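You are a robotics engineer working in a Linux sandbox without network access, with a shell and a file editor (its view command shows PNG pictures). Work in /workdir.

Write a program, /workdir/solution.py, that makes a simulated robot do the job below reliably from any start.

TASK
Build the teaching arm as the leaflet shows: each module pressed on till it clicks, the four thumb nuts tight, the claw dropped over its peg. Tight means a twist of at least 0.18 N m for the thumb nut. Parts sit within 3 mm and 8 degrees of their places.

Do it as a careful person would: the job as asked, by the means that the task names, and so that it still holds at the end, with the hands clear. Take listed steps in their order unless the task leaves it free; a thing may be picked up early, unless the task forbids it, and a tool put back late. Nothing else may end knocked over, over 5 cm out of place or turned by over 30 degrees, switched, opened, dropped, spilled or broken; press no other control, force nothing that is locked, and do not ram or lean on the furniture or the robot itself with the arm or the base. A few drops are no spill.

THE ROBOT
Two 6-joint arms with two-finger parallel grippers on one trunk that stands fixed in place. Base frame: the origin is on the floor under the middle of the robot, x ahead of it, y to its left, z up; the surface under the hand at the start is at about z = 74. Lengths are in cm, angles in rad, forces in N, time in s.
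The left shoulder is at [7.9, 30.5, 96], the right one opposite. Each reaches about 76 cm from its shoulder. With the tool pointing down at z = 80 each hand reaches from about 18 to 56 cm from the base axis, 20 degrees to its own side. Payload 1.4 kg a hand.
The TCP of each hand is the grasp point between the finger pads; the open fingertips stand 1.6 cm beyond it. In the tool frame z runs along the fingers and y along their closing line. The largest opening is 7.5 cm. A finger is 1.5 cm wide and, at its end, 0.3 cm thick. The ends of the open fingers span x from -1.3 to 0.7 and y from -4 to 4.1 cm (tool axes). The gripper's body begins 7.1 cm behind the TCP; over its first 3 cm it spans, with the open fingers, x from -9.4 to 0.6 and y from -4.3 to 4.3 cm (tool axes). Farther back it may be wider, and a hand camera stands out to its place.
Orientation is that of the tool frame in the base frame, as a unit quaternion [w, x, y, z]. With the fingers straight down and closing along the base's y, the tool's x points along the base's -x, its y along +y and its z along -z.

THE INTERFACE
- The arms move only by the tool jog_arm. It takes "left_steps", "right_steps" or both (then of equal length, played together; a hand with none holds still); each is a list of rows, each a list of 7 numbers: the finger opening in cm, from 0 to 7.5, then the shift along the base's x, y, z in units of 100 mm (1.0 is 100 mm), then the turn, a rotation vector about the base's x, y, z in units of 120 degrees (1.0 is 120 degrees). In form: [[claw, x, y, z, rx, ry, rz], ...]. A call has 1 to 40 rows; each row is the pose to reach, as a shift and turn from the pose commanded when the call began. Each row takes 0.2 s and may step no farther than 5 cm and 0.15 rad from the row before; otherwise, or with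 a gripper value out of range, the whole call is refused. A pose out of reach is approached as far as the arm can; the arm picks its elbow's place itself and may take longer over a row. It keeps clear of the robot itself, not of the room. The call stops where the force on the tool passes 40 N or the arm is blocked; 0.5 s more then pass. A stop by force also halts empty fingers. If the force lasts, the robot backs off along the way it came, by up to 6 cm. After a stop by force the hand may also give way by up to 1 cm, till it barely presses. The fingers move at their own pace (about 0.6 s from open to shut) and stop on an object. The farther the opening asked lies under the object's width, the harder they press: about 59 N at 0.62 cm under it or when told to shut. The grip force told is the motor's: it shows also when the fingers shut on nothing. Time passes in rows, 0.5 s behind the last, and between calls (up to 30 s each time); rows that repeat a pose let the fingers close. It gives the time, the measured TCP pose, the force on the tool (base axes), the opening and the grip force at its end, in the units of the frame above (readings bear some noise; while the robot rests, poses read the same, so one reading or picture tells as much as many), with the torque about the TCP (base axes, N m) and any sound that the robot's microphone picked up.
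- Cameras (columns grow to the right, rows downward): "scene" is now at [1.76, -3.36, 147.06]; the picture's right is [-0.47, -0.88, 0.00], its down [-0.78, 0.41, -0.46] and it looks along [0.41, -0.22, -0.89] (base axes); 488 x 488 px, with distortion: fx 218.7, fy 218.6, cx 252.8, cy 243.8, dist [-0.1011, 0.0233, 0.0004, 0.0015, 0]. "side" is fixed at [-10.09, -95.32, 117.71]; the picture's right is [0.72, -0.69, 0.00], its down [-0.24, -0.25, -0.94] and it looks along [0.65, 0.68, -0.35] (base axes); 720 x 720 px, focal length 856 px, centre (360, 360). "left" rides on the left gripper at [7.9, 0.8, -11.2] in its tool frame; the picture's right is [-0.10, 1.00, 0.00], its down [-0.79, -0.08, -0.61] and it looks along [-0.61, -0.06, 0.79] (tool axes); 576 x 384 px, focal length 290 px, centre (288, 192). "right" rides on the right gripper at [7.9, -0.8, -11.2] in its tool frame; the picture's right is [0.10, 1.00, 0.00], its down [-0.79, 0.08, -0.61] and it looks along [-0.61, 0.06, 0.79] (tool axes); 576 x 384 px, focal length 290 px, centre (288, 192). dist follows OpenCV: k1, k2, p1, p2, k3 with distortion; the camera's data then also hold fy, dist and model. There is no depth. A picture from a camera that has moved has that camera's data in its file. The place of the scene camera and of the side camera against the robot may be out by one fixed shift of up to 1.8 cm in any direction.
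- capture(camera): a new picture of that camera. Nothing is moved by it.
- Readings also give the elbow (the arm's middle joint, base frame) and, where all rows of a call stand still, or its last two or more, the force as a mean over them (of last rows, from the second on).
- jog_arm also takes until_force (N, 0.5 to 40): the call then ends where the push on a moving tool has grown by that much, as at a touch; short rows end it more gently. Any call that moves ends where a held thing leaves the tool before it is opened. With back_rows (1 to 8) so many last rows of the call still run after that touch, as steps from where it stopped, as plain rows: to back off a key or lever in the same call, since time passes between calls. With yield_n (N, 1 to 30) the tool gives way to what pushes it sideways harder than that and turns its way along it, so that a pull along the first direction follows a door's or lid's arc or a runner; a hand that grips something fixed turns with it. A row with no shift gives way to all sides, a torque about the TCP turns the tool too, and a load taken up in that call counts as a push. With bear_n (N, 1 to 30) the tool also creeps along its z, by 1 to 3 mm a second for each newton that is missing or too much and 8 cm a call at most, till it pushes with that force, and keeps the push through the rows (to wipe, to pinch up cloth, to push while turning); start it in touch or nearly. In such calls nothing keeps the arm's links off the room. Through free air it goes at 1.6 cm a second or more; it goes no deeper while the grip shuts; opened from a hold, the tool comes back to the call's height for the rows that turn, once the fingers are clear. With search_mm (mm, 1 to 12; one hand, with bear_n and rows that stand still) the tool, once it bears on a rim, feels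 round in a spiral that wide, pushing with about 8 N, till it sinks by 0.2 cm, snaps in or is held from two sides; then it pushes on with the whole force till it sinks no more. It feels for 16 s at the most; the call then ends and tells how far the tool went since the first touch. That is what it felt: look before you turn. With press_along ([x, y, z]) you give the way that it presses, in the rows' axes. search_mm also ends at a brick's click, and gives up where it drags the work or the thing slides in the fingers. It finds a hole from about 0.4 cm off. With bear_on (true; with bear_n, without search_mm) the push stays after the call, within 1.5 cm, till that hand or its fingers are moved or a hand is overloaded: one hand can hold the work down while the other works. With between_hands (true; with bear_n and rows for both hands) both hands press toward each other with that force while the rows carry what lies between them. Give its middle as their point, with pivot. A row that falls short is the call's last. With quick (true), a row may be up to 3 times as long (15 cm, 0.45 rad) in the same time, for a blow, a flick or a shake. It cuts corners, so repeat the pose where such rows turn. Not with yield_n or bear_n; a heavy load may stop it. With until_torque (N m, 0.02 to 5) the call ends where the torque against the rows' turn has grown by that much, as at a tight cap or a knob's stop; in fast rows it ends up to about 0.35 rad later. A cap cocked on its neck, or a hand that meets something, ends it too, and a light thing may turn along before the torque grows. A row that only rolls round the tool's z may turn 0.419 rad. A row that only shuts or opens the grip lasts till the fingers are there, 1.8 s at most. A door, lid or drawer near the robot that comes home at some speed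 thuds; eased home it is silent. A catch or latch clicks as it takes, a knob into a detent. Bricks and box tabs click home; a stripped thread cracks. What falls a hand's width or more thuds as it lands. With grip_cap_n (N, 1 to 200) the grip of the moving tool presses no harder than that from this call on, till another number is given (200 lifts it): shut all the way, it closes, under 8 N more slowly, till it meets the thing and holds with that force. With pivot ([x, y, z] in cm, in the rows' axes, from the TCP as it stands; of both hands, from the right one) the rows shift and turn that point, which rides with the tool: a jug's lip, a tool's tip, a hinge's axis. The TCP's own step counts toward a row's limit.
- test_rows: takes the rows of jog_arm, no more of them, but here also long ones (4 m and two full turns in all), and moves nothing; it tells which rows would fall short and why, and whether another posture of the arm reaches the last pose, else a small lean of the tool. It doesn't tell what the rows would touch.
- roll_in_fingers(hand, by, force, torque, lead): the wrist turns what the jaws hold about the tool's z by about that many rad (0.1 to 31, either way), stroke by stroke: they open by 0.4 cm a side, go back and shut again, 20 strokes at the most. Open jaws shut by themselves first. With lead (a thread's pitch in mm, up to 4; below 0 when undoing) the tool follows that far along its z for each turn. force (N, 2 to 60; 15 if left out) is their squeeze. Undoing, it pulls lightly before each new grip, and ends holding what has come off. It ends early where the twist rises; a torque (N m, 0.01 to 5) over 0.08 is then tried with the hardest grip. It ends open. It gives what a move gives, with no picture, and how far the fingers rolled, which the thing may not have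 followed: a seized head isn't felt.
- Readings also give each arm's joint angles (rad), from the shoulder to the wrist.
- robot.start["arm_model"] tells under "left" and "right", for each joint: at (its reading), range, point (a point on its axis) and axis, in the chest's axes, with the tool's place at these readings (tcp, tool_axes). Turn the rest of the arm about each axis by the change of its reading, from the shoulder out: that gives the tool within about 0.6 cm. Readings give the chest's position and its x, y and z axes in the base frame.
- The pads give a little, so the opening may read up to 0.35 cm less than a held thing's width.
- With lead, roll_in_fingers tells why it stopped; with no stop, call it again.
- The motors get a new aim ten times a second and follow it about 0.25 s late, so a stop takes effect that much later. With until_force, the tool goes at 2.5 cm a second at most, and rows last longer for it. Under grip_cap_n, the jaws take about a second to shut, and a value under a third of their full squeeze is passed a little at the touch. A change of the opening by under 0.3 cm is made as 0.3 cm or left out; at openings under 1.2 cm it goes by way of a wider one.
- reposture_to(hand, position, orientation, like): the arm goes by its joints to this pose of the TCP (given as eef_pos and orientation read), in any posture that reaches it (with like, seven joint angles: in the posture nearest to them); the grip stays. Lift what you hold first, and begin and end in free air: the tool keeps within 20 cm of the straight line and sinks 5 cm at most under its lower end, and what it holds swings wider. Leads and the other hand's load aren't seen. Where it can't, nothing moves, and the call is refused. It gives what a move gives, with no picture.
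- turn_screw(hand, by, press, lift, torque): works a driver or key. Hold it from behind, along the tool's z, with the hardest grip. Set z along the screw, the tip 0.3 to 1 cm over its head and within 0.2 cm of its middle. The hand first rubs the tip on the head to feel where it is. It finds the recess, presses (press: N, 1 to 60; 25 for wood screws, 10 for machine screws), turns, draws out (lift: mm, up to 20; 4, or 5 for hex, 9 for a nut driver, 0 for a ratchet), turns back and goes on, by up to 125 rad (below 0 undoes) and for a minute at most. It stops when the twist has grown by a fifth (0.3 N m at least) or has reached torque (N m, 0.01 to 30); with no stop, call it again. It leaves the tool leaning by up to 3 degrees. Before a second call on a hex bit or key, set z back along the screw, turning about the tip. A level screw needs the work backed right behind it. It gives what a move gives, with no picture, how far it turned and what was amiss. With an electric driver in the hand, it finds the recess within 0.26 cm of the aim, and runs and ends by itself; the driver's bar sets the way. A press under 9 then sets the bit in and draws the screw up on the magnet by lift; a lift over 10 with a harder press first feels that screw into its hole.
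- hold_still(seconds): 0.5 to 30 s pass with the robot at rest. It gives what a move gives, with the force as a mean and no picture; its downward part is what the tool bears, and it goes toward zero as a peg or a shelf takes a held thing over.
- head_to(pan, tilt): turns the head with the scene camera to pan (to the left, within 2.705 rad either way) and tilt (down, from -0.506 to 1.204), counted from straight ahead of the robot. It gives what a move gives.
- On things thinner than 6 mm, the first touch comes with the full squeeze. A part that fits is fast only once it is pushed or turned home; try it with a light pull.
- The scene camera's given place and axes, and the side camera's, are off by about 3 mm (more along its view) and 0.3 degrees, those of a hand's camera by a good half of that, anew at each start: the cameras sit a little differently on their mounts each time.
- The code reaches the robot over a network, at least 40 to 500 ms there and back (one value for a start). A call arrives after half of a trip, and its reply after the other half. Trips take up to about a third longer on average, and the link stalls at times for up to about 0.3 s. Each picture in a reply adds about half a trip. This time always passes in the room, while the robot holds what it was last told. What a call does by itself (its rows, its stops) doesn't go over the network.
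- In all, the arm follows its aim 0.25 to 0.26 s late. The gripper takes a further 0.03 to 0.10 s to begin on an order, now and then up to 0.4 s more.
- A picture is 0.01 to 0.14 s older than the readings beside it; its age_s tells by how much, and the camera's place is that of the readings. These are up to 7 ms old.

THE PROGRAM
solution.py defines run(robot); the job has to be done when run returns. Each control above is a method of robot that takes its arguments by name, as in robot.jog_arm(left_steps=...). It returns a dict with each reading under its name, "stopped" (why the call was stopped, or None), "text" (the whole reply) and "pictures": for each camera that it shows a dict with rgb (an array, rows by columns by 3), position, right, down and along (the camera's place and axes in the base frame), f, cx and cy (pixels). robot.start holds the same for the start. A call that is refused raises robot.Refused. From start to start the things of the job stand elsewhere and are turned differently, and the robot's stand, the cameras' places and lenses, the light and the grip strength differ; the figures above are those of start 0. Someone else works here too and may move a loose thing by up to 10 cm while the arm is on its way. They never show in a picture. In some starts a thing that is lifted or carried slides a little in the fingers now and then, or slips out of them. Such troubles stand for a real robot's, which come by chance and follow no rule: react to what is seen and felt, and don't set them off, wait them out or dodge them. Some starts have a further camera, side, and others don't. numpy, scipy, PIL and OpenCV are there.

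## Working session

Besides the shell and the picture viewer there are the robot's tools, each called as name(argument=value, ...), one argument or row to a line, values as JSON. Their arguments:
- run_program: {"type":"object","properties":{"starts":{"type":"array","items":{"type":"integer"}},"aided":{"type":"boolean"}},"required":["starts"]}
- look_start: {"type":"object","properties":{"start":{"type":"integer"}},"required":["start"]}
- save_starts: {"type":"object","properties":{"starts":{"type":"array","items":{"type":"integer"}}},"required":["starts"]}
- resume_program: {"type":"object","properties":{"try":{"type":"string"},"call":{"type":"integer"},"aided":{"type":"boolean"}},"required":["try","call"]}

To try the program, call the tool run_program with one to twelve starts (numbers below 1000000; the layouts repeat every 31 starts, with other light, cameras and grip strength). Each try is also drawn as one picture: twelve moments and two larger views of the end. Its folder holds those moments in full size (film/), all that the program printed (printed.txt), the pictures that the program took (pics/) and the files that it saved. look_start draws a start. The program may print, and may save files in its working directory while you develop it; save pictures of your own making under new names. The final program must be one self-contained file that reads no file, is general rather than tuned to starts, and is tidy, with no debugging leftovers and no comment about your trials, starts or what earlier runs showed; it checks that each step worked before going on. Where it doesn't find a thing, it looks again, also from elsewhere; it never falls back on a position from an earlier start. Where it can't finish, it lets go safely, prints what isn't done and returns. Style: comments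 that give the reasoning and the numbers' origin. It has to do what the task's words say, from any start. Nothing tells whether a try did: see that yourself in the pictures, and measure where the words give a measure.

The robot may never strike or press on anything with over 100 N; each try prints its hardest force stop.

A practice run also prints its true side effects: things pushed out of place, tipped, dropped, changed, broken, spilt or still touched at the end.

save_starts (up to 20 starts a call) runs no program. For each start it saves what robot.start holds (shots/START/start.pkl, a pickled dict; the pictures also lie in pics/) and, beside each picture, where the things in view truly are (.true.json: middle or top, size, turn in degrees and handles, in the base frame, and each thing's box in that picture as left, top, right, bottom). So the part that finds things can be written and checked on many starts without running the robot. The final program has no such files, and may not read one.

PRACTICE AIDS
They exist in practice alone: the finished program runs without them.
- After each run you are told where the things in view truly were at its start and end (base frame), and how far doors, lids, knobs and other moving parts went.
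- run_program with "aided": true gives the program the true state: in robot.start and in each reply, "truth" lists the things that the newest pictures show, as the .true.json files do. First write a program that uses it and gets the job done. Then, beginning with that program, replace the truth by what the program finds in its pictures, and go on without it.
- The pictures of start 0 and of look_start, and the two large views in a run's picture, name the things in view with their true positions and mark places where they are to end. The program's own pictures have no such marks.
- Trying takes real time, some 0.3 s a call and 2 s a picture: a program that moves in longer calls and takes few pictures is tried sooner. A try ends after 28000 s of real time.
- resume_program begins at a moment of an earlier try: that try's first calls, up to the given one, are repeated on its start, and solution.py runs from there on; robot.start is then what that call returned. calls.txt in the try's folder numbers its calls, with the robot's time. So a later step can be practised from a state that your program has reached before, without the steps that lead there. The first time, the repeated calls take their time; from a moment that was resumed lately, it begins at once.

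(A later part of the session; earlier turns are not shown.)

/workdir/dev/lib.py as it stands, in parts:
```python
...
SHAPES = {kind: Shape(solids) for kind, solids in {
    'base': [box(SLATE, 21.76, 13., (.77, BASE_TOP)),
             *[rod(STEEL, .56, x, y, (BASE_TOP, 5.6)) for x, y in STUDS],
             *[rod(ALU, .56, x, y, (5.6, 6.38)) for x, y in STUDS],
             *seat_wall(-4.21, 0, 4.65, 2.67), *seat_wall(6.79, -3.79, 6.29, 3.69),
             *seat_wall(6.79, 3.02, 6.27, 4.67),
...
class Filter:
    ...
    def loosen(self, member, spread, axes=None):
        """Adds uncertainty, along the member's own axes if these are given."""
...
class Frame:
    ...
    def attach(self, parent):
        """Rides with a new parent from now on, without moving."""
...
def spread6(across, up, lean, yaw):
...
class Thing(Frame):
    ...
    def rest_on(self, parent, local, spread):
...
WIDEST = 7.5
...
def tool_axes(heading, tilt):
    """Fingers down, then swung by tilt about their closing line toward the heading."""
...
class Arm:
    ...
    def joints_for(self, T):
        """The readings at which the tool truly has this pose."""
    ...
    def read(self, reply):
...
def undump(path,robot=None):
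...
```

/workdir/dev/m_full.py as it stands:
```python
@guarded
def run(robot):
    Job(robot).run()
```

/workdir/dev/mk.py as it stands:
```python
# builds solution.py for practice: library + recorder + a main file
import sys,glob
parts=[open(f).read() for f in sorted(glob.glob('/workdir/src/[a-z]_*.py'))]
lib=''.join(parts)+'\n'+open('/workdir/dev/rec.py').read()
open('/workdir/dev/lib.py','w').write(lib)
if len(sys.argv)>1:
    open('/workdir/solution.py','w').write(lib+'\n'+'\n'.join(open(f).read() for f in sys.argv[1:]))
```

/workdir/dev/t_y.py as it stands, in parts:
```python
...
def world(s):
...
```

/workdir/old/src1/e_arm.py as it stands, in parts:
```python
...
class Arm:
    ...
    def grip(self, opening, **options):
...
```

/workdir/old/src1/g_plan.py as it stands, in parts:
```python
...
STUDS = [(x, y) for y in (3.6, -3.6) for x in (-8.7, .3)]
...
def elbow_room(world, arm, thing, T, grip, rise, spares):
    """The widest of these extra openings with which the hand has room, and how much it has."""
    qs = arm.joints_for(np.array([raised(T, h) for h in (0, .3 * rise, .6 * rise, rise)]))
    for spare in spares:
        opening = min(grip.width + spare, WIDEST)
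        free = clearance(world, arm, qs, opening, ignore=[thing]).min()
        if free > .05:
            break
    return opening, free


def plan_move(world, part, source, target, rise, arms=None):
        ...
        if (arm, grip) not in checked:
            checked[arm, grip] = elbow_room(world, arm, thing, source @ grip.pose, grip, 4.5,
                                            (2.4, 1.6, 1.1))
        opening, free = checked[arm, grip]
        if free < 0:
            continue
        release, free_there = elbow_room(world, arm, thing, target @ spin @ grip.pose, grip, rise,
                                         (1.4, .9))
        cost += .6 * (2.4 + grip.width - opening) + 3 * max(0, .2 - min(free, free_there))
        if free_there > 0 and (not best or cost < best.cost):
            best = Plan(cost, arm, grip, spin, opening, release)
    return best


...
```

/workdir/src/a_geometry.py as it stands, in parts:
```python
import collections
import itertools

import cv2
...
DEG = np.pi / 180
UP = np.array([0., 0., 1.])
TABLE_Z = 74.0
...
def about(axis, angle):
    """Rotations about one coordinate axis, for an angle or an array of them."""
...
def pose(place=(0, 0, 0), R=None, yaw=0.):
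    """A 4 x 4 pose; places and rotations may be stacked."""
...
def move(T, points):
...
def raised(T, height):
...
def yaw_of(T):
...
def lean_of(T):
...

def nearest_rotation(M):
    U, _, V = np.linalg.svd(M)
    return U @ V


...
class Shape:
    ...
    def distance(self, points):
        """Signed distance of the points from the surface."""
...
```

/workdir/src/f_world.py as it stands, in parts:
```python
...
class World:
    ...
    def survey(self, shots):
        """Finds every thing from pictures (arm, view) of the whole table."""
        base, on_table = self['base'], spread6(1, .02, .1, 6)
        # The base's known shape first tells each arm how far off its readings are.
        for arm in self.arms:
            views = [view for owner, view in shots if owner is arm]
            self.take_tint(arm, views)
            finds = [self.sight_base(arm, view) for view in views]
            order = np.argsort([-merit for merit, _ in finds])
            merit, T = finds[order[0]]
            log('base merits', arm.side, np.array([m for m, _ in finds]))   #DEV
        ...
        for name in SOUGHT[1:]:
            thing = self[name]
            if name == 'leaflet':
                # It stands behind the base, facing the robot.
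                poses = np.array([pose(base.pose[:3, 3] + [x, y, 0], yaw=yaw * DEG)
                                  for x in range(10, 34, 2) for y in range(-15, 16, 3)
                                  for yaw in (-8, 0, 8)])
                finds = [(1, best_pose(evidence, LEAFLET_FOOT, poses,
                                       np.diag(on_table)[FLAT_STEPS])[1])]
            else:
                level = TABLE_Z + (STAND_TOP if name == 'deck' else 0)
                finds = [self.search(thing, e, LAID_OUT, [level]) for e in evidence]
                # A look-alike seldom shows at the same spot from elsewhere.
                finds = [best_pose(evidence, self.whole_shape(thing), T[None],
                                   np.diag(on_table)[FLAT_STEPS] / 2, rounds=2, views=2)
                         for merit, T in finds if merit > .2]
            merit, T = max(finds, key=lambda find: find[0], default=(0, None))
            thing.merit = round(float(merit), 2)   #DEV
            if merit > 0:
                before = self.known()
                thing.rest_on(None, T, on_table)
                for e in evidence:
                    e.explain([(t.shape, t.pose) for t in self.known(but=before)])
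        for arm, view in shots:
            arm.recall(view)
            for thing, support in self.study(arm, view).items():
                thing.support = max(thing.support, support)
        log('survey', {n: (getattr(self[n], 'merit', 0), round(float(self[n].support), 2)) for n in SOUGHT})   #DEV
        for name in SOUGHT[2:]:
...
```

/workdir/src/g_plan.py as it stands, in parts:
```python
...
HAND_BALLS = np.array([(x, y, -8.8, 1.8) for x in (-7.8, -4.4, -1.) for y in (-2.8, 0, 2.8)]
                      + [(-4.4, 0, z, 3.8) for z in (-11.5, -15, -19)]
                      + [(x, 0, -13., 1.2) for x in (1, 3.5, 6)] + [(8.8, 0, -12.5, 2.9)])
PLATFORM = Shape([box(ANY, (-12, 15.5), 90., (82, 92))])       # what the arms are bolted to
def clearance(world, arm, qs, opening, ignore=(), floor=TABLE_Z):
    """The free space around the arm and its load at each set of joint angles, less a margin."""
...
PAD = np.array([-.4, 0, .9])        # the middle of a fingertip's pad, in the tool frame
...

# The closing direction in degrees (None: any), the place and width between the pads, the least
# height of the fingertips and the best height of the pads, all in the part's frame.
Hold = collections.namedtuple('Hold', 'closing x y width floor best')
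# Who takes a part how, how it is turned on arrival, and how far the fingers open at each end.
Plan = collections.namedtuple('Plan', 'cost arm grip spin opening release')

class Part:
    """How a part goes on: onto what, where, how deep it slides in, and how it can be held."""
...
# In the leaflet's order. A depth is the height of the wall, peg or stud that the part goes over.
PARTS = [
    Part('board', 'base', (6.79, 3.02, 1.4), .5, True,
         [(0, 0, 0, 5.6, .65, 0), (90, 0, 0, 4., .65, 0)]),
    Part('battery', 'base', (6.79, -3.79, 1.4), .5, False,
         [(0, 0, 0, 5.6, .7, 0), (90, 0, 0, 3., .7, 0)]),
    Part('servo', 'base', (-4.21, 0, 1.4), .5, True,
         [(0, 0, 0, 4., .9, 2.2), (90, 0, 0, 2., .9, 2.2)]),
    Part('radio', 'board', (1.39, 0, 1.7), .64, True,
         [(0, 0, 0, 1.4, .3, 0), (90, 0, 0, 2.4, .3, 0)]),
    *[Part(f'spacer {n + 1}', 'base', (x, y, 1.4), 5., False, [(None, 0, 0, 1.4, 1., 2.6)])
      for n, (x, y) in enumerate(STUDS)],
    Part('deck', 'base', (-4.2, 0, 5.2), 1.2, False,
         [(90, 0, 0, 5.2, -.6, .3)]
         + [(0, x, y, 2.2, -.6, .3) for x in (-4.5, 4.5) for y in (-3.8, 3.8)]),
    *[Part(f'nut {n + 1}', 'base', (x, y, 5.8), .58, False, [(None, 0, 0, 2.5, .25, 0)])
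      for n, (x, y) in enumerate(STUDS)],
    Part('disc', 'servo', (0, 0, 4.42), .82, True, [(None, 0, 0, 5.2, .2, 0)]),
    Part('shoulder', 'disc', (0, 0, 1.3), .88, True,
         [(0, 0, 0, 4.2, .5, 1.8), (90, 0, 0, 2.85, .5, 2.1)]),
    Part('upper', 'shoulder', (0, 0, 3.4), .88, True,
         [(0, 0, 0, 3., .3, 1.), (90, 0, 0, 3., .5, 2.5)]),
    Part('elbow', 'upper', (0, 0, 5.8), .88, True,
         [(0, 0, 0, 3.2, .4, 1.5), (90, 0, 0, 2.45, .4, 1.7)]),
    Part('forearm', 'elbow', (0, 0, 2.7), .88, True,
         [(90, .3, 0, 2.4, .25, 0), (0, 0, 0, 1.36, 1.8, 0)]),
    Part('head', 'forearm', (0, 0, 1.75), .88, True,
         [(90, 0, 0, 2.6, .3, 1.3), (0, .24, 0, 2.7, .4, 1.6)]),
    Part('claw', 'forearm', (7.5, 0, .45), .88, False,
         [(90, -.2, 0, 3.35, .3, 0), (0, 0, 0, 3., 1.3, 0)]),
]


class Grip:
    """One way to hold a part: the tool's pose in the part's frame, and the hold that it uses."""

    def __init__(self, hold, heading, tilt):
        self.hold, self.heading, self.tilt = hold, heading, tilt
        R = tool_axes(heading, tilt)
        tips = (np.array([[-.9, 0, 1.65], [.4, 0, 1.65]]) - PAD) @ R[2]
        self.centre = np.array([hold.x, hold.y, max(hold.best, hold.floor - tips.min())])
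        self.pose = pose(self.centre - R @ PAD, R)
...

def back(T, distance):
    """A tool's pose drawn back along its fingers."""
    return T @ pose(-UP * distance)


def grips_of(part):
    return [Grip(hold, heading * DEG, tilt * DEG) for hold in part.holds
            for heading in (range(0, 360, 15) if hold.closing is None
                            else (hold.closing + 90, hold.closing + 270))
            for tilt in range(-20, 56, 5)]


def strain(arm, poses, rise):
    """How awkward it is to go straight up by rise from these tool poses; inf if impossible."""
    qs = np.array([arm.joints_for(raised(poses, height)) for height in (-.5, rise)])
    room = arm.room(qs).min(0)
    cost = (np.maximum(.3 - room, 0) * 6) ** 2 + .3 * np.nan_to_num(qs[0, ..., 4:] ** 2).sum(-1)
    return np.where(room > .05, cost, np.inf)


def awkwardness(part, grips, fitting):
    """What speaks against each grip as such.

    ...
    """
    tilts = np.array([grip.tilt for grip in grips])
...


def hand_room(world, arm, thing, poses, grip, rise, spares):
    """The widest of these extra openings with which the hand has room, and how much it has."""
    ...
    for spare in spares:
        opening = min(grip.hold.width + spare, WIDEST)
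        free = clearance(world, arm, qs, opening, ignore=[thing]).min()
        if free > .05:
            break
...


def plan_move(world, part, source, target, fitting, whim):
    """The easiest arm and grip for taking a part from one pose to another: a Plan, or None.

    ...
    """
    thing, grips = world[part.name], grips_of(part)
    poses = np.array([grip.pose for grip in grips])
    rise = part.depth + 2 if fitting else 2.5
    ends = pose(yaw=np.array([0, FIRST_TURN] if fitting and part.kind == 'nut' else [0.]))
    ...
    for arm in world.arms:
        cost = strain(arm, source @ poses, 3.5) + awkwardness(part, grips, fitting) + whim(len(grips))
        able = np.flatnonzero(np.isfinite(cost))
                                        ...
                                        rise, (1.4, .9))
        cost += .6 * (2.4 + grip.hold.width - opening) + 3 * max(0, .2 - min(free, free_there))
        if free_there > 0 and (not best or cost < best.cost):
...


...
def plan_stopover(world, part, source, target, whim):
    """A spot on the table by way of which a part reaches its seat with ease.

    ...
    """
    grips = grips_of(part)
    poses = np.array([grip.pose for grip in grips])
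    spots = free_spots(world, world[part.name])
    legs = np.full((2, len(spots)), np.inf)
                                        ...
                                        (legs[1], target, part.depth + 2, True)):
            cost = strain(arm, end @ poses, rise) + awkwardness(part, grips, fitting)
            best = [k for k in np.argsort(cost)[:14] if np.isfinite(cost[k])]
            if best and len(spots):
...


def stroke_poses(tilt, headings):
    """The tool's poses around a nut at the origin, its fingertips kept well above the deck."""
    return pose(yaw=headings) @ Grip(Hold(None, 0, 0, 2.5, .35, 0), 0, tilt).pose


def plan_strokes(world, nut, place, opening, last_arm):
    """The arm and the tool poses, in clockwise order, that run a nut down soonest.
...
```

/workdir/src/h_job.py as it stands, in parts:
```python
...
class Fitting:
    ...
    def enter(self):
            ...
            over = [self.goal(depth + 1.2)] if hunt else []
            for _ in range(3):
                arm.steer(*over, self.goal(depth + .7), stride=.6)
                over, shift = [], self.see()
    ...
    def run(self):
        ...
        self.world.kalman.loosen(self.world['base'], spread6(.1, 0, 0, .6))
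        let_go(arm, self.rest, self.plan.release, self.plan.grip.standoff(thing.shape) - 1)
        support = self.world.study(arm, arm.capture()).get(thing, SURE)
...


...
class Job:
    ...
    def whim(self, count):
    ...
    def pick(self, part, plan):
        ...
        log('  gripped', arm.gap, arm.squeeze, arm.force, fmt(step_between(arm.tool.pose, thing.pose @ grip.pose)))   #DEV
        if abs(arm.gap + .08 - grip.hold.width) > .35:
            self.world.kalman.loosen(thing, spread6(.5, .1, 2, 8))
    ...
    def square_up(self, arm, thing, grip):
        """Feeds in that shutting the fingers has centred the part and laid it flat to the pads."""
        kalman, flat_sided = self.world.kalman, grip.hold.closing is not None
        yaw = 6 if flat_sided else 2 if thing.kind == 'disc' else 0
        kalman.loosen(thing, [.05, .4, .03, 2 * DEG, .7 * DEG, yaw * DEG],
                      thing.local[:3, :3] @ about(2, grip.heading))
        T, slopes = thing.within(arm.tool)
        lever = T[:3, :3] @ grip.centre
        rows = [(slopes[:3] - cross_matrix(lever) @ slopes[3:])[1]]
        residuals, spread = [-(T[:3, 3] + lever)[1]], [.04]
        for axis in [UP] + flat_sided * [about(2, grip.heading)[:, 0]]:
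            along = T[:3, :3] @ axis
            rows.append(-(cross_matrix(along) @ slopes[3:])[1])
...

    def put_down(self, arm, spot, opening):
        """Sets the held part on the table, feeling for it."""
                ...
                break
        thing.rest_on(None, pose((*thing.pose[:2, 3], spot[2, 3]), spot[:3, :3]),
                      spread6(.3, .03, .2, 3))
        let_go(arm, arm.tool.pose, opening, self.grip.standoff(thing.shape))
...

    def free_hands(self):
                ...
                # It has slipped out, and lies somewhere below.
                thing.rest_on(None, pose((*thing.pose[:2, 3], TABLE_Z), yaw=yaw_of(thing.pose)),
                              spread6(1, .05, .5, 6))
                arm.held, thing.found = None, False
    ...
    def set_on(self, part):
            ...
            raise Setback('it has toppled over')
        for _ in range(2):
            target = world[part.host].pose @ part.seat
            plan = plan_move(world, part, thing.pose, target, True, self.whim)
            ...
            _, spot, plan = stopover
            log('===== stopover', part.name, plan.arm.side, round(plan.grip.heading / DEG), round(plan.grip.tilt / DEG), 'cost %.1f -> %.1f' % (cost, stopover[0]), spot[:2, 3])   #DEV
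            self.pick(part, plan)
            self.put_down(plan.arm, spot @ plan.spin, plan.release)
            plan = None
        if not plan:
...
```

```bash
cd /workdir/src; python - <<'E'
s=open('g_plan.py').read()
def rep(a,b,n=1):
    global s
    assert s.count(a)>=1,a
    s=s.replace(a,b)
rep("""                      + [(x, 0, -13., 1.2) for x in (1, 3.5, 6)] + [(8.8, 0, -12.5, 2.9)])""",
"""                      + [(x, 0, -13., 1.2) for x in (1, 3.5)]
                      + [(x, y, z, 1.75) for x, z in ((6.3, -13.3), (8.2, -12.3)) for y in (-1, 1)])""")
a=s.index("# The closing direction in degrees"); b=s.index("# Who takes a part how")
s=s[:a]+"""# The closing direction in degrees (None: any), the place and width between the pads, the least
# height of the fingertips, the best height of the pads and the top of the faces that they press,
# all in the part's frame; last, what speaks against the hold.
Hold = collections.namedtuple('Hold', 'closing x y width floor best top cost', defaults=[0.])
"""+s[b:]
a=s.index("PARTS = ["); b=s.index("def back(T")
s=s[:a]+'''PARTS = [
    Part('board', 'base', (6.79, 3.02, 1.4), .5, True,
         [(0, 0, 0, 5.6, .65, 0, 1.35), (90, 0, 0, 4., .65, 0, 1.35, .4)]),
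    Part('battery', 'base', (6.79, -3.79, 1.4), .5, False,
         [(0, 0, 0, 5.6, .7, 0, 1.8), (90, 0, 0, 3., .7, 0, 1.8, .4)]),
    Part('servo', 'base', (-4.21, 0, 1.4), .5, True,
         [(0, 0, 0, 4., .9, 2.2, 3.5), (90, 0, 0, 2., .9, 2.2, 3.5, .4)]),
    Part('radio', 'board', (1.39, 0, 1.7), .64, True,
         [(0, 0, 0, 1.4, .3, 0, 1.9), (90, 0, 0, 2.4, .3, 0, 1.9, .4)]),
    *[Part(f'spacer {n + 1}', 'base', (x, y, 1.4), 5., False, [(None, 0, 0, 1.4, 1., 2.6, 3.8)])
      for n, (x, y) in enumerate(STUDS)],
    # On its stand the fingertips can reach below the deck; on the table they have to touch that.
    Part('deck', 'base', (-4.2, 0, 5.2), 1.2, False,
         [hold for floor, cost in ((-.6, 0), (0, .5)) for hold in
          [(90, 0, 0, 5.2, floor, 0, .54, cost)] + [(0, x, y, 2.2, floor, 0, .54, cost + .4)
                                                    for x in (-4.5, 4.5) for y in (-3.8, 3.8)]]),
    *[Part(f'nut {n + 1}', 'base', (x, y, 5.8), .58, False, [(None, 0, 0, 2.5, .25, 0, 1.2)])
      for n, (x, y) in enumerate(STUDS)],
    Part('disc', 'servo', (0, 0, 4.42), .82, True, [(None, 0, 0, 5.2, .25, 0, 1.3)]),
    Part('shoulder', 'disc', (0, 0, 1.3), .88, True,
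         [(0, 0, 0, 4.2, .5, 1.8, 3.35), (90, 0, 0, 2.85, .5, 2.1, 3., .4)]),
    Part('upper', 'shoulder', (0, 0, 3.4), .88, True,
         [(0, 0, 0, 3., .3, 1., 5.75), (90, 0, 0, 3., .5, 2.5, 5.75)]),
    Part('elbow', 'upper', (0, 0, 5.8), .88, True,
         [(0, 0, 0, 3.2, .4, 1.5, 2.65), (90, 0, 0, 2.45, .4, 1.7, 2.3, .4)]),
    Part('forearm', 'elbow', (0, 0, 2.7), .88, True,
         [(90, .3, 0, 2.4, .25, 0, 1.75), (0, 0, 0, 1.36, 1.8, 0, 2.6, .4)]),
    Part('head', 'forearm', (0, 0, 1.75), .88, True,
         [(90, 0, 0, 2.6, .3, 1.3, 2.35), (0, .24, 0, 2.7, .4, 1.6, 2.2, .4)]),
    Part('claw', 'forearm', (7.5, 0, .45), .88, False,
         [(90, -.2, 0, 3.35, .3, 0, 2.), (0, 0, 0, 3., 1.25, 0, 2., .4)]),
]


class Grip:
    """One way to hold a part: the tool's pose in the part's frame, and the hold that it uses.

    The pads come to the hold's faces turned by skew, and find the part that much wider.
    """

    def __init__(self, shape, hold, heading, tilt, skew=0.):
        self.shape, self.hold, self.heading, self.tilt, self.skew = shape, hold, heading, tilt, skew
        R = tool_axes(heading + skew, tilt)
        tips = ((np.array([[-.9, 0, 1.65], [.4, 0, 1.65]]) - PAD) @ R[2]).min()
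        # Tilted far, the hand has to take hold higher up to keep its camera off the table.
        camera = ((HAND_BALLS[:, :3] - PAD) @ R[2] - HAND_BALLS[:, 3]).min()
        height = max(hold.best, hold.floor - tips, min(.9 - camera, hold.top - .75 - tips))
        self.centre = np.array([hold.x, hold.y, height])
        self.pose, self.width = pose(self.centre - R @ PAD, R), hold.width
        if skew:
            skin = shape.skin()[0] - self.centre
            near = (skin[:, 2] > tips) & (np.linalg.norm(skin[:, :2], axis=1) < hold.width / 2 + 1)
            self.width = max(hold.width, 2 * abs(skin[near] @ R[:, 1]).max() + .1)
        # The more the tool is tilted, the flatter the camera sees a joint and the more a push slides.
        self.cost = 2.5 * (tilt - 10 * DEG) ** 2 + hold.cost + 6 * abs(skew)

    @property
    def standoff(self):
        """How far the tool has to draw back for its fingertips to be 2 cm clear of the part."""
        distances = np.arange(4.5, 12, .5)
        tips = move(self.pose, np.outer(1.65 - distances, UP))
        return distances[np.argmax(self.shape.distance(tips) > 2)]


'''+s[b:]
a=s.index("def grips_of"); b=s.index("def strain")
s=s[:a]+'''@functools.cache
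def grips_of(part, fitting):
    """The grips for fitting a part, or those for merely moving it, which may be rougher."""
    grips = []
    for hold, tilt in itertools.product(part.holds, [*range(-20, 51, 5), 53, 55, 57]):
        round_hold = hold.closing is None
        rough = tilt > 50 and not (fitting or round_hold or part.kind == 'deck')
        grips += [Grip(SHAPES[part.kind], hold, heading * DEG, tilt * DEG, skew * DEG)
                  for heading in (range(0, 360, 15) if round_hold
                                  else (hold.closing + 90, hold.closing + 270))
                  for skew in (range(-36, 37, 9) if rough else [0])]
    costs = np.array([grip.cost for grip in grips]) * (1 if fitting else .3)
    return grips, np.array([grip.pose for grip in grips]), costs


'''+s[b:]
a=s.index("def awkwardness"); b=s.index("def hand_room")
s=s[:a]+s[b:]
rep("""    qs = np.array([arm.joints_for(raised(poses, height)) for height in (-.5, rise)])""","""    qs = np.array([arm.joints_for(raised(poses, height)) for height in (-.5, rise)])""")
rep("""        opening = min(grip.hold.width + spare, WIDEST)
        free = clearance(world, arm, qs, opening, ignore=[thing]).min()
""","""        opening = min(grip.width + spare, WIDEST)
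        free = clearance(world, arm, qs, opening, ignore=[thing],
                         floor=TABLE_Z - .3 * (grip.hold.floor == 0)).min()
""")
rep("""    thing, grips = world[part.name], grips_of(part)
    poses = np.array([grip.pose for grip in grips])
""","""    thing, (grips, poses, costs) = world[part.name], grips_of(part, fitting)
""")
rep("strain(arm, source @ poses, 3.5) + awkwardness(part, grips, fitting) + whim(len(grips))","strain(arm, source @ poses, 3.5) + costs + whim(len(grips))")
rep(".6 * (2.4 + grip.hold.width - opening)",".6 * (2.4 + grip.width - opening)")
rep("""    grips = grips_of(part)
    poses = np.array([grip.pose for grip in grips])
    spots = free_spots""","""    spots = free_spots""")
rep("""            cost = strain(arm, end @ poses, rise) + awkwardness(part, grips, fitting)
""","""            _, poses, costs = grips_of(part, fitting)
            cost = strain(arm, end @ poses, rise) + costs
""")
rep("Grip(Hold(None, 0, 0, 2.5, .35, 0), 0, tilt).pose","Grip(SHAPES['nut'], Hold(None, 0, 0, 2.5, .35, 0, 0), 0, tilt).pose")
open('g_plan.py','w').write(s)

s=open('a_geometry.py').read(); rep("import collections\n","import collections\nimport functools\n"); 
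rep('''def nearest_rotation(M):''','''def on_table(T):
    """The level pose on the table that lies under T."""
    return pose((*T[:2, 3], TABLE_Z), yaw=yaw_of(T))


def nearest_rotation(M):''')
open('a_geometry.py','w').write(s)
s=open('f_world.py').read(); rep("base, on_table = self","base, lying = self"); rep("np.diag(on_table)","np.diag(lying)"); rep("rest_on(None, T, on_table)","rest_on(None, T, lying)"); open('f_world.py','w').write(s)

s=open('h_job.py').read()
rep(".standoff(thing.shape)",".standoff")
rep("""        if abs(arm.gap + .08 - grip.hold.width) > .35:""","""        if not grip.hold.width - .43 < arm.gap < grip.width + .27:""")
rep('''        kalman, flat_sided = self.world.kalman, grip.hold.closing is not None
        yaw = 6 if flat_sided else 2 if thing.kind == 'disc' else 0
        kalman.loosen(thing, [.05, .4, .03, 2 * DEG, .7 * DEG, yaw * DEG],
                      thing.local[:3, :3] @ about(2, grip.heading))
''','''        kalman, flat_sided = self.world.kalman, grip.hold.closing is not None
        yaw = 6 if flat_sided else 2 if thing.kind == 'disc' else 0
        # A part that is met askew either turns to the pads or stays wedged by its corners.
        if grip.skew and arm.gap < grip.hold.width + .1:
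            thing.local = thing.local @ pose(grip.centre, yaw=grip.skew) @ pose(-grip.centre)
        elif grip.skew:
            flat_sided = False
        kalman.loosen(thing, [.05 + .4 * abs(grip.skew), .4, .03, 2 * DEG, .7 * DEG, yaw * DEG],
                      thing.local[:3, :3] @ about(2, grip.heading))
''')
rep("""            self.put_down(plan.arm, spot @ plan.spin, plan.release)
""","""            self.put_down(plan.arm, on_table(spot @ plan.spin @ plan.grip.pose @ thing.local),
                          plan.release)
""")
rep("""thing.rest_on(None, pose((*thing.pose[:2, 3], TABLE_Z), yaw=yaw_of(thing.pose)),
                              spread6(1, .05, .5, 6))""","""thing.rest_on(None, on_table(thing.pose), spread6(1, .05, .5, 6))""")
rep("""        thing.rest_on(None, pose((*thing.pose[:2, 3], spot[2, 3]), spot[:3, :3]),
                      spread6(.3, .03, .2, 3))""","""        thing.rest_on(None, on_table(thing.pose), spread6(.3, .03, .2, 3))""")
rep("""        for _ in range(2):
            target""","""        for _ in range(3):
            target""")
rep("round(plan.grip.tilt / DEG), 'cost %.1f -> %.1f'","round(plan.grip.tilt / DEG), round(plan.grip.skew / DEG), 'cost %.1f -> %.1f'")
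open('h_job.py','w').write(s)
E
cd ../dev; python mk.py m_full.py; cat > t_off.py <<'E'
from tools import *
for s in map(int,sys.argv[1:]):
    W=undump(f'/workdir/dev/W{s}.pkl'); whim=lambda n:np.zeros(n); out=[]; t0=time.time()
    for part in PARTS:
        thing=W[part.name]; target=W[part.host].pose@part.seat; thing.found=True
        plan=plan_move(W,part,thing.pose,target,True,whim); cost=plan.cost if plan else np.inf
        txt=f'{part.name}:'+(f'{plan.arm.side[0]}{round(plan.grip.tilt/DEG)}/{cost:.1f}' if plan else '-')
        if cost>1.6:
            so=plan_stopover(W,part,thing.pose,target,whim); txt+=f' so({round(so[2].grip.tilt/DEG)},{round(so[2].grip.skew/DEG)}){so[0]:.1f}' if so else ' so NONE'
        if W['stand'].parent is thing: W['stand'].attach(None)
        thing.rest_on(W[part.host],part.seat,spread6(.07,.1,.7,1.5))
        if part.kind=='nut':
            try: a,p=plan_strokes(W,thing,target[:3,3],3.7,None); bad=len(p)<20; txt+=f' t{round(180-lean_of(p[0])/DEG)} sw{5*len(p)-5}'
            except Setback as e: txt+=str(e); bad=1
        if cost>1.6 or part.kind=='nut' and bad: out.append(txt)
    print(s,f'{time.time()-t0:.0f}s','; '.join(out),flush=True)
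E
(python t_off.py 0 1 2 3 4 5 6 7 8 9 10 11 12 13 > /tmp/o1 2>&1 &); python t_off.py 14 15 16 17 18 19 20 21 22 23 24 25 26 27 29; sleep 5; cat /tmp/o1
```

```text
14 5s forearm:r45/1.9 so(35,0)0.9
15 4s 
16 2s elbow:- so(55,27)1.3; forearm:r57/2.3 so(35,0)1.9; head:l50/1.7 so(30,0)1.8
17 4s shoulder:r40/1.7 so(55,0)0.8; elbow:l57/2.1 so(57,0)1.0; head:- so(57,18)1.9
18 4s 
19 4s forearm:r45/1.6 so(20,0)0.9
20 5s head:l40/1.8 so(40,0)1.4
21 4s forearm:r50/2.1 so(40,0)1.1; claw:r50/1.9 so(50,0)1.2
22 3s 
23 3s forearm:r50/1.8 so(30,0)1.8; head:l50/2.4 so(50,0)2.1
24 5s 
25 4s 
26 5s head:l45/1.8 so(30,0)1.2; claw:- so(53,27)0.9
27 5s forearm:r50/1.9 so(30,0)0.9; head:l45/1.7 so(45,0)0.9
29 4s 
0 5s elbow:- so(30,0)0.2; head:- so(57,0)0.7
1 6s deck:l53/2.6 so(45,0)1.3; elbow:- so(20,0)0.2; head:l57/3.4 so(53,9)0.8
2 3s shoulder:r45/1.7 so(5,0)0.2; forearm:- so(40,0)1.1
3 3s 
4 3s claw:r50/1.7 so(50,0)1.0
5 3s head:l50/1.9 so(30,0)1.3
6 4s forearm:r53/2.1 so(30,0)1.2
7 4s head:l50/1.9 so(50,0)1.1; claw:r53/2.0 so(53,0)0.8
8 3s forearm:r53/2.1 so(35,0)0.8
9 4s elbow:- so(53,-18)0.8; forearm:r50/1.8 so(53,0)0.8; head:l57/3.1 so(55,-9)1.1
10 4s 
11 5s head:- so(57,-36)1.0
12 4s head:l50/2.1 so(53,0)1.1
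13 3s forearm:r50/2.1 so(25,0)0.8
```

run_program(
  starts=[31,32,34,41,47,48,49,53],
)

```text
start 31: the program ran to its end; ended at 264 s after 143 calls; force stops 0; side effects: ta spacer2 is still touched; picture: runs/020_start31/film.png
truly, at the start (base frame, cm): arm base middle [47.9, -25.8, 77.2], turned -97.0 degrees; battery pack middle [45.4, -44.8, 74.9], turned -82.0 degrees; spacer middle [45.3, 14.5, 76.7], turned -83.0 degrees; spacer middle [45.9, 9.5, 76.7], turned -83.0 degrees; spacer middle [46.6, 4.6, 76.7], turned -83.0 degrees; spacer middle [47.2, -0.4, 76.7], turned -83.0 degrees; deck plate middle [61.6, -2.5, 75.7], turned -96.0 degrees; claw middle [61.9, -56.5, 75.1], turned -112.0 degrees; control board middle [39.5, -56.1, 75.2], turned -87.0 degrees; radio module middle [49.6, -68.2, 75.0], turned -79.0 degrees; base servo middle [36.7, -22.4, 76.6], turned -101.0 degrees; thumb nut middle [39.8, 13.8, 75.4], turned -83.0 degrees; thumb nut middle [40.4, 8.9, 75.4], turned -83.0 degrees; thumb nut middle [41.0, 3.9, 75.4], turned -83.0 degrees; thumb nut middle [41.6, -1.1, 75.4], turned -83.0 degrees; turret disc middle [60.8, -33.8, 75.1], turned -111.0 degrees
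truly, at the end (base frame, cm): arm base middle [48.3, -31.7, 77.2], turned -119.0 degrees; battery pack middle [41.7, -35.8, 76.3], turned -119.0 degrees; spacer middle [45.4, 14.5, 76.7], turned -83.0 degrees; spacer middle [46.0, 9.6, 76.7], turned -83.0 degrees; spacer middle [30.1, -43.1, 96.8], turned -137.0 degrees; spacer middle [55.6, -25.8, 77.3], turned -117.0 degrees; deck plate middle [61.6, -2.5, 75.7], turned -96.0 degrees; claw middle [61.9, -56.5, 75.1], turned -112.0 degrees; control board middle [47.6, -39.1, 76.6], turned -119.0 degrees; radio module middle [47.0, -40.4, 78.1], turned -119.0 degrees; base servo middle [50.3, -28.1, 78.1], turned -118.0 degrees; thumb nut middle [39.8, 13.8, 75.4], turned -83.0 degrees; thumb nut middle [40.4, 8.9, 75.4], turned -83.0 degrees; thumb nut middle [41.0, 3.9, 75.4], turned -83.0 degrees; thumb nut middle [41.7, -1.1, 75.4], turned -83.0 degrees; turret disc middle [60.8, -33.8, 75.1], turned -111.0 degrees
spacer 2: it does not show in the hand
spacer 2: it does not show in the hand
spacer 2: it does not show in the hand
spacer 2: it does not show in the hand
spacer 2: it does not show in the hand
it does not show in the hand
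Not done: spacer 2, spacer 3, spacer 4, deck, nut 1, nut 2, nut 3, nut 4, disc, shoulder, upper, elbow, forearm, head, claw

start 32: the program ran to its end; ended at 371 s after 195 calls; force stops 0; side effects: none; picture: runs/020_start32/film.png
truly, at the start (base frame, cm): arm base middle [51.8, -12.6, 77.2], turned -80.0 degrees; battery pack middle [44.2, -31.9, 74.9], turned -84.0 degrees; spacer middle [51.6, 29.0, 76.7], turned -95.0 degrees; spacer middle [51.1, 24.1, 76.7], turned -95.0 degrees; spacer middle [50.6, 19.1, 76.7], turned -95.0 degrees; spacer middle [50.2, 14.1, 76.7], turned -95.0 degrees; deck plate middle [72.3, 11.4, 75.7], turned -119.0 degrees; claw middle [68.5, -45.8, 75.1], turned -79.0 degrees; control board middle [49.6, -32.8, 75.2], turned -87.0 degrees; radio module middle [41.3, -46.8, 75.0], turned -68.0 degrees; base servo middle [60.5, 8.6, 76.6], turned -76.0 degrees; thumb nut middle [46.0, 29.6, 75.4], turned -95.0 degrees; thumb nut middle [45.5, 24.6, 75.4], turned -95.0 degrees; thumb nut middle [45.1, 19.6, 75.4], turned -95.0 degrees; thumb nut middle [44.6, 14.6, 75.4], turned -95.0 degrees; turret disc middle [60.6, -29.0, 75.1], turned -90.0 degrees
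truly, at the end (base frame, cm): arm base middle [51.8, -12.6, 77.2], turned -80.0 degrees; battery pack middle [49.3, -20.0, 76.3], turned -80.0 degrees; spacer middle [51.6, 29.0, 76.7], turned -95.0 degrees; spacer middle [51.1, 24.0, 76.7], turned -95.0 degrees; spacer middle [34.0, 17.8, 75.9], turned -99.0 degrees; spacer middle [53.8, -3.4, 77.3], turned -110.0 degrees; deck plate middle [72.3, 11.4, 75.7], turned -119.0 degrees; claw middle [68.5, -45.8, 75.1], turned -79.0 degrees; control board middle [55.9, -18.8, 76.6], turned -80.0 degrees; radio module middle [56.2, -20.1, 78.5], turned -80.0 degrees; base servo middle [51.0, -8.5, 78.1], turned -80.0 degrees; thumb nut middle [46.0, 29.6, 75.4], turned -95.0 degrees; thumb nut middle [45.5, 24.6, 75.4], turned -95.0 degrees; thumb nut middle [45.1, 19.6, 75.4], turned -95.0 degrees; thumb nut middle [44.6, 14.6, 75.4], turned -95.0 degrees; turret disc middle [60.6, -29.0, 75.1], turned -90.0 degrees
battery: stopped in row 8 (right hand): the held thing left the tool; the commanded pose is now the measured one
spacer 2: it does not show in the hand
spacer 2: it does not show in the hand
spacer 2: it does not show in the hand
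spacer 2: it does not show in the hand
spacer 2: the spacer 2 is not where it was
Not done: spacer 2, spacer 3, spacer 4, deck, nut 1, nut 2, nut 3, nut 4, disc, shoulder, upper, elbow, forearm, head, claw

start 34: the program ran to its end; ended at 436 s after 258 calls; force stops 0; side effects: ta nut3 is still touched; picture: runs/020_start34/film.png
truly, at the start (base frame, cm): arm base middle [51.2, -6.2, 77.2], turned -93.0 degrees; battery pack middle [40.7, -25.5, 74.9], turned -50.0 degrees; spacer middle [50.9, 37.5, 76.7], turned -84.0 degrees; spacer middle [51.4, 32.5, 76.7], turned -84.0 degrees; spacer middle [51.9, 27.6, 76.7], turned -84.0 degrees; spacer middle [52.4, 22.6, 76.7], turned -84.0 degrees; deck plate middle [61.2, 15.5, 75.7], turned -91.0 degrees; claw middle [70.0, -38.2, 75.1], turned -61.0 degrees; control board middle [36.3, -35.5, 75.2], turned -70.0 degrees; radio module middle [42.8, -38.2, 75.0], turned -94.0 degrees; base servo middle [48.3, 10.0, 76.6], turned -112.0 degrees; thumb nut middle [45.3, 37.0, 75.4], turned -84.0 degrees; thumb nut middle [45.8, 32.0, 75.4], turned -84.0 degrees; thumb nut middle [46.3, 27.0, 75.4], turned -84.0 degrees; thumb nut middle [46.8, 22.0, 75.4], turned -84.0 degrees; turret disc middle [54.2, -26.1, 75.1], turned -77.0 degrees
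truly, at the end (base frame, cm): arm base middle [31.9, 41.9, 86.9], turned 47.0 degrees; battery pack middle [35.4, 41.6, 79.9], turned 47.0 degrees; spacer middle [33.3, 38.9, 85.5], turned -4.0 degrees; spacer middle [29.5, 34.8, 92.6], turned -3.0 degrees; spacer middle [30.8, 45.2, 87.8], turned 24.0 degrees; spacer middle [26.9, 41.1, 94.9], turned 23.0 degrees; deck plate middle [31.9, 40.3, 91.4], turned 47.0 degrees; claw middle [70.0, -38.2, 75.1], turned -61.0 degrees; control board middle [33.2, 47.6, 82.3], turned 47.0 degrees; radio module middle [35.0, 48.4, 82.0], turned 47.0 degrees; base servo middle [30.7, 40.1, 90.6], turned 47.0 degrees; thumb nut middle [33.0, 55.1, 75.4], turned -81.0 degrees; thumb nut middle [33.8, 50.1, 75.4], turned -81.0 degrees; thumb nut middle [34.6, 45.2, 75.4], turned -81.0 degrees; thumb nut middle [30.0, 41.6, 96.9], turned -148.0 degrees; turret disc middle [54.2, -26.1, 75.1], turned -77.0 degrees
nut 1: stopped in row 15 (left hand): the held thing left the tool; the commanded pose is now the measured one
nut 1: the arm cannot reach that far
nut 1: the arm cannot reach that far
nut 1: the arm cannot reach that far
nut 1: the arm cannot reach that far
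the arm cannot reach that far
Not done: nut 1, nut 2, nut 3, nut 4, disc, shoulder, upper, elbow, forearm, head, claw

start 41: the program ran to its end; ended at 262 s after 160 calls; force stops 0; side effects: none; picture: runs/020_start41/film.png
truly, at the start (base frame, cm): arm base middle [50.5, -4.2, 77.2], turned -89.0 degrees; battery pack middle [42.7, -25.1, 74.9], turned -45.0 degrees; spacer middle [47.2, 36.4, 76.7], turned -84.0 degrees; spacer middle [47.7, 31.5, 76.7], turned -84.0 degrees; spacer middle [48.3, 26.5, 76.7], turned -84.0 degrees; spacer middle [48.9, 21.5, 76.7], turned -84.0 degrees; deck plate middle [59.1, 15.5, 75.7], turned -88.0 degrees; claw middle [62.8, -33.1, 75.1], turned -70.0 degrees; control board middle [47.4, -34.5, 75.2], turned -94.0 degrees; radio module middle [51.1, -42.0, 75.0], turned -60.0 degrees; base servo middle [41.5, 10.9, 76.6], turned -85.0 degrees; thumb nut middle [41.6, 35.8, 75.4], turned -84.0 degrees; thumb nut middle [42.2, 30.9, 75.4], turned -84.0 degrees; thumb nut middle [42.7, 25.9, 75.4], turned -84.0 degrees; thumb nut middle [43.3, 20.9, 75.4], turned -84.0 degrees; turret disc middle [51.7, -22.1, 75.1], turned -124.0 degrees
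truly, at the end (base frame, cm): arm base middle [50.2, -4.0, 77.2], turned -87.0 degrees; battery pack middle [46.8, -10.9, 76.3], turned -87.0 degrees; spacer middle [47.2, 36.5, 76.7], turned -83.0 degrees; spacer middle [36.5, 11.8, 75.9], turned -119.0 degrees; spacer middle [53.9, -4.1, 77.3], turned -101.0 degrees; spacer middle [53.4, 4.9, 77.3], turned -103.0 degrees; deck plate middle [59.1, 15.5, 75.7], turned -88.0 degrees; claw middle [62.8, -33.1, 75.1], turned -70.0 degrees; control board middle [53.6, -10.6, 76.6], turned -87.0 degrees; radio module middle [53.6, -12.0, 78.1], turned -88.0 degrees; base servo middle [50.0, 0.2, 78.1], turned -87.0 degrees; thumb nut middle [41.7, 35.8, 75.4], turned -83.0 degrees; thumb nut middle [42.2, 30.9, 75.4], turned -83.0 degrees; thumb nut middle [42.8, 25.9, 75.4], turned -83.0 degrees; thumb nut middle [43.4, 20.9, 75.4], turned -83.0 degrees; turret disc middle [51.7, -22.1, 75.1], turned -124.0 degrees
spacer 3: it does not show in the hand
spacer 3: the spacer 3 is not where it was
spacer 3: it lies elsewhere than thought
spacer 3: it has toppled over
spacer 3: it has toppled over
spacer 3: it has toppled over
Not done: spacer 3, spacer 4, deck, nut 1, nut 2, nut 3, nut 4, disc, shoulder, upper, elbow, forearm, head, claw

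start 47: the program ran to its end; ended at 468 s after 271 calls; force stops 0; side effects: none; picture: runs/020_start47/film.png
truly, at the start (base frame, cm): arm base middle [58.8, -0.5, 77.2], turned -90.0 degrees; battery pack middle [44.0, -9.1, 74.9], turned -94.0 degrees; spacer middle [53.9, 36.6, 76.7], turned -113.0 degrees; spacer middle [52.0, 32.0, 76.7], turned -113.0 degrees; spacer middle [50.0, 27.4, 76.7], turned -113.0 degrees; spacer middle [48.1, 22.8, 76.7], turned -113.0 degrees; deck plate middle [64.0, 22.2, 75.7], turned -87.0 degrees; claw middle [68.1, -32.1, 75.1], turned -105.0 degrees; control board middle [37.6, -22.0, 75.2], turned -135.0 degrees; radio module middle [52.7, -40.8, 75.0], turned -65.0 degrees; base servo middle [41.3, 13.9, 76.6], turned -82.0 degrees; thumb nut middle [48.8, 38.8, 75.4], turned -113.0 degrees; thumb nut middle [46.8, 34.2, 75.4], turned -113.0 degrees; thumb nut middle [44.9, 29.6, 75.4], turned -113.0 degrees; thumb nut middle [42.9, 25.0, 75.4], turned -113.0 degrees; turret disc middle [54.7, -18.9, 75.1], turned -70.0 degrees
truly, at the end (base frame, cm): arm base middle [59.1, -0.5, 77.2], turned -91.0 degrees; battery pack middle [55.2, -7.2, 76.3], turned -91.0 degrees; spacer middle [55.4, -0.7, 77.3], turned -151.0 degrees; spacer middle [55.6, 8.3, 77.3], turned -151.0 degrees; spacer middle [62.6, -0.8, 77.3], turned -136.0 degrees; spacer middle [62.8, 8.1, 77.3], turned -119.0 degrees; deck plate middle [59.1, 3.7, 79.5], turned -91.0 degrees; claw middle [68.1, -32.1, 75.1], turned -105.0 degrees; control board middle [61.9, -7.4, 76.6], turned -91.0 degrees; radio module middle [61.9, -8.8, 78.1], turned -91.0 degrees; base servo middle [59.1, 3.7, 78.1], turned -91.0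 degrees; thumb nut middle [48.8, 38.8, 75.4], turned -113.0 degrees; thumb nut middle [46.9, 34.2, 75.4], turned -113.0 degrees; thumb nut middle [45.0, 29.6, 75.4], turned -113.0 degrees; thumb nut middle [62.8, 8.1, 81.0], turned 72.0 degrees; turret disc middle [54.7, -18.9, 75.1], turned -70.0 degrees
nut 1: the base is not where it was
nut 1: stopped in row 23 (left hand): the held thing left the tool; the commanded pose is now the measured one
nut 1: the base is not where it was
nut 1: the base is not where it was
nut 1: stopped in row 11 (left hand): the held thing left the tool; the commanded pose is now the measured one
Not done: nut 1, nut 2, nut 3, nut 4, disc, shoulder, upper, elbow, forearm, head, claw

start 48: the program ran to its end; ended at 375 s after 222 calls; force stops 0; side effects: none; picture: runs/020_start48/film.png
truly, at the start (base frame, cm): arm base middle [55.6, -2.7, 77.2], turned -87.0 degrees; battery pack middle [41.6, -12.6, 74.9], turned -53.0 degrees; spacer middle [49.1, 40.5, 76.7], turned -85.0 degrees; spacer middle [49.5, 35.5, 76.7], turned -85.0 degrees; spacer middle [49.9, 30.5, 76.7], turned -85.0 degrees; spacer middle [50.3, 25.6, 76.7], turned -85.0 degrees; deck plate middle [60.5, 19.0, 75.7], turned -107.0 degrees; claw middle [67.5, -33.3, 75.1], turned -86.0 degrees; control board middle [47.0, -21.0, 75.2], turned -69.0 degrees; radio module middle [44.1, -27.2, 75.0], turned -116.0 degrees; base servo middle [45.1, 8.4, 76.6], turned -83.0 degrees; thumb nut middle [43.6, 40.1, 75.4], turned -85.0 degrees; thumb nut middle [44.0, 35.1, 75.4], turned -85.0 degrees; thumb nut middle [44.4, 30.1, 75.4], turned -85.0 degrees; thumb nut middle [44.8, 25.1, 75.4], turned -85.0 degrees; turret disc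 middle [57.3, -19.6, 75.1], turned -98.0 degrees
truly, at the end (base frame, cm): arm base middle [38.6, 37.9, 78.5], turned -11.0 degrees; battery pack middle [43.1, 34.8, 78.5], turned 21.0 degrees; spacer middle [38.2, 34.4, 78.4], turned -62.0 degrees; spacer middle [29.3, 36.0, 77.6], turned -74.0 degrees; spacer middle [39.5, 41.4, 78.7], turned -34.0 degrees; spacer middle [30.7, 43.1, 77.9], turned 1.0 degrees; deck plate middle [34.2, 38.6, 80.3], turned -11.0 degrees; claw middle [67.5, -33.3, 75.1], turned -86.0 degrees; control board middle [45.8, 39.6, 78.6], turned -11.0 degrees; radio module middle [47.1, 39.3, 80.2], turned -11.0 degrees; base servo middle [34.4, 38.7, 78.9], turned -11.0 degrees; thumb nut middle [38.7, 48.2, 75.4], turned -81.0 degrees; thumb nut middle [39.4, 43.4, 75.4], turned -82.0 degrees; thumb nut middle [40.1, 38.4, 75.5], turned -80.0 degrees; thumb nut middle [30.4, 43.0, 81.3], turned 157.0 degrees; turret disc middle [57.3, -19.6, 75.1], turned -98.0 degrees
nut 1: the base is not where it was
nut 1: stopped in row 11 (left hand): the held thing left the tool; the commanded pose is now the measured one
nut 1: the arm cannot reach that far
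nut 1: the arm cannot reach that far
nut 1: the arm cannot reach that far
the arm cannot reach that far
stopped in row 21 (left hand): the held thing left the tool; the commanded pose is now the measured one
Not done: nut 1, nut 2, nut 3, nut 4, disc, shoulder, upper, elbow, forearm, head, claw

start 49: the program ran to its end; ended at 608 s after 325 calls; force stops 0; side effects: none; picture: runs/020_start49/film.png
truly, at the start (base frame, cm): arm base middle [49.6, -0.5, 77.2], turned -85.0 degrees; battery pack middle [36.0, -8.3, 74.9], turned -106.0 degrees; spacer middle [36.4, 41.0, 76.7], turned -64.0 degrees; spacer middle [38.6, 36.5, 76.7], turned -64.0 degrees; spacer middle [40.8, 32.0, 76.7], turned -64.0 degrees; spacer middle [43.1, 27.5, 76.7], turned -64.0 degrees; deck plate middle [55.7, 21.9, 75.7], turned -85.0 degrees; claw middle [56.3, -27.9, 75.1], turned -109.0 degrees; control board middle [47.5, -27.0, 75.2], turned -77.0 degrees; radio module middle [33.7, -24.8, 75.0], turned -76.0 degrees; base servo middle [36.8, 9.9, 76.6], turned -98.0 degrees; thumb nut middle [31.4, 38.5, 75.4], turned -64.0 degrees; thumb nut middle [33.6, 34.0, 75.4], turned -64.0 degrees; thumb nut middle [35.8, 29.5, 75.4], turned -64.0 degrees; thumb nut middle [38.0, 25.0, 75.4], turned -64.0 degrees; turret disc middle [57.7, -17.0, 75.1], turned -90.0 degrees
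truly, at the end (base frame, cm): arm base middle [52.0, 3.4, 77.2], turned -65.0 degrees; battery pack middle [51.5, -4.3, 76.3], turned -65.0 degrees; spacer middle [48.9, 1.7, 77.3], turned -110.0 degrees; spacer middle [45.1, 9.7, 77.3], turned -80.0 degrees; spacer middle [55.4, 4.7, 77.3], turned -79.0 degrees; spacer middle [51.6, 12.9, 77.3], turned -54.0 degrees; deck plate middle [50.2, 7.2, 79.5], turned -64.0 degrees; claw middle [56.3, -27.9, 75.1], turned -109.0 degrees; control board middle [57.7, -1.4, 76.6], turned -65.0 degrees; radio module middle [58.3, -2.7, 78.1], turned -65.0 degrees; base servo middle [50.2, 7.2, 78.1], turned -65.0 degrees; thumb nut middle [31.6, 38.5, 75.4], turned -63.0 degrees; thumb nut middle [33.8, 34.0, 75.4], turned -63.0 degrees; thumb nut middle [55.4, 4.7, 80.8], turned 47.0 degrees; thumb nut middle [51.5, 12.8, 80.4], turned -52.0 degrees; turret disc middle [57.7, -17.0, 75.1], turned -90.0 degrees
nut 2: the arm cannot reach that far
nut 2: the arm cannot reach that far
nut 2: the arm cannot reach that far
nut 2: the arm cannot reach that far
nut 2: the arm cannot reach that far
the arm cannot reach that far
stopped in row 8 (left hand): the held thing left the tool; the commanded pose is now the measured one
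Not done: nut 2, nut 3, nut 4, disc, shoulder, upper, elbow, forearm, head, claw

start 53: the program ran to its end; ended at 340 s after 199 calls; force stops 0; side effects: ta spacer3 is still touched; picture: runs/020_start53/film.png
truly, at the start (base frame, cm): arm base middle [48.6, 3.4, 77.2], turned -86.0 degrees; battery pack middle [40.1, -15.7, 74.9], turned -95.0 degrees; spacer middle [50.2, 46.3, 76.7], turned -108.0 degrees; spacer middle [48.7, 41.6, 76.7], turned -108.0 degrees; spacer middle [47.1, 36.8, 76.7], turned -108.0 degrees; spacer middle [45.6, 32.0, 76.7], turned -108.0 degrees; deck plate middle [60.0, 26.1, 75.7], turned -90.0 degrees; claw middle [62.3, -30.6, 75.1], turned -61.0 degrees; control board middle [47.0, -23.0, 75.2], turned -84.0 degrees; radio module middle [33.3, -22.4, 75.0], turned -95.0 degrees; base servo middle [34.1, 18.3, 76.6], turned -84.0 degrees; thumb nut middle [44.8, 48.0, 75.4], turned -108.0 degrees; thumb nut middle [43.3, 43.3, 75.4], turned -108.0 degrees; thumb nut middle [41.8, 38.5, 75.4], turned -108.0 degrees; thumb nut middle [40.3, 33.7, 75.4], turned -108.0 degrees; turret disc middle [47.3, -14.7, 75.1], turned -95.0 degrees
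truly, at the end (base frame, cm): arm base middle [48.1, 4.8, 77.2], turned -79.0 degrees; battery pack middle [45.7, -2.6, 76.3], turned -79.0 degrees; spacer middle [50.2, 46.4, 76.7], turned -107.0 degrees; spacer middle [48.7, 41.6, 76.7], turned -107.0 degrees; spacer middle [47.2, 36.8, 76.7], turned -107.0 degrees; spacer middle [30.4, 42.7, 97.2], turned -87.0 degrees; deck plate middle [60.0, 26.1, 75.7], turned -90.0 degrees; claw middle [62.3, -30.6, 75.1], turned -61.0 degrees; control board middle [52.4, -1.3, 76.6], turned -78.0 degrees; radio module middle [52.6, -2.7, 78.1], turned -79.0 degrees; base servo middle [47.3, 8.9, 78.1], turned -79.0 degrees; thumb nut middle [44.8, 48.0, 75.4], turned -108.0 degrees; thumb nut middle [43.3, 43.3, 75.4], turned -108.0 degrees; thumb nut middle [41.8, 38.5, 75.4], turned -108.0 degrees; thumb nut middle [40.3, 33.7, 75.4], turned -107.0 degrees; turret disc middle [47.3, -14.7, 75.1], turned -95.0 degrees
spacer 1: it does not go home
spacer 1: it does not show in the hand
spacer 1: it does not show in the hand
spacer 1: it does not show in the hand
spacer 1: it does not show in the hand
it does not show in the hand
Not done: spacer 1, spacer 2, spacer 3, spacer 4, deck, nut 1, nut 2, nut 3, nut 4, disc, shoulder, upper, elbow, forearm, head, claw
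```

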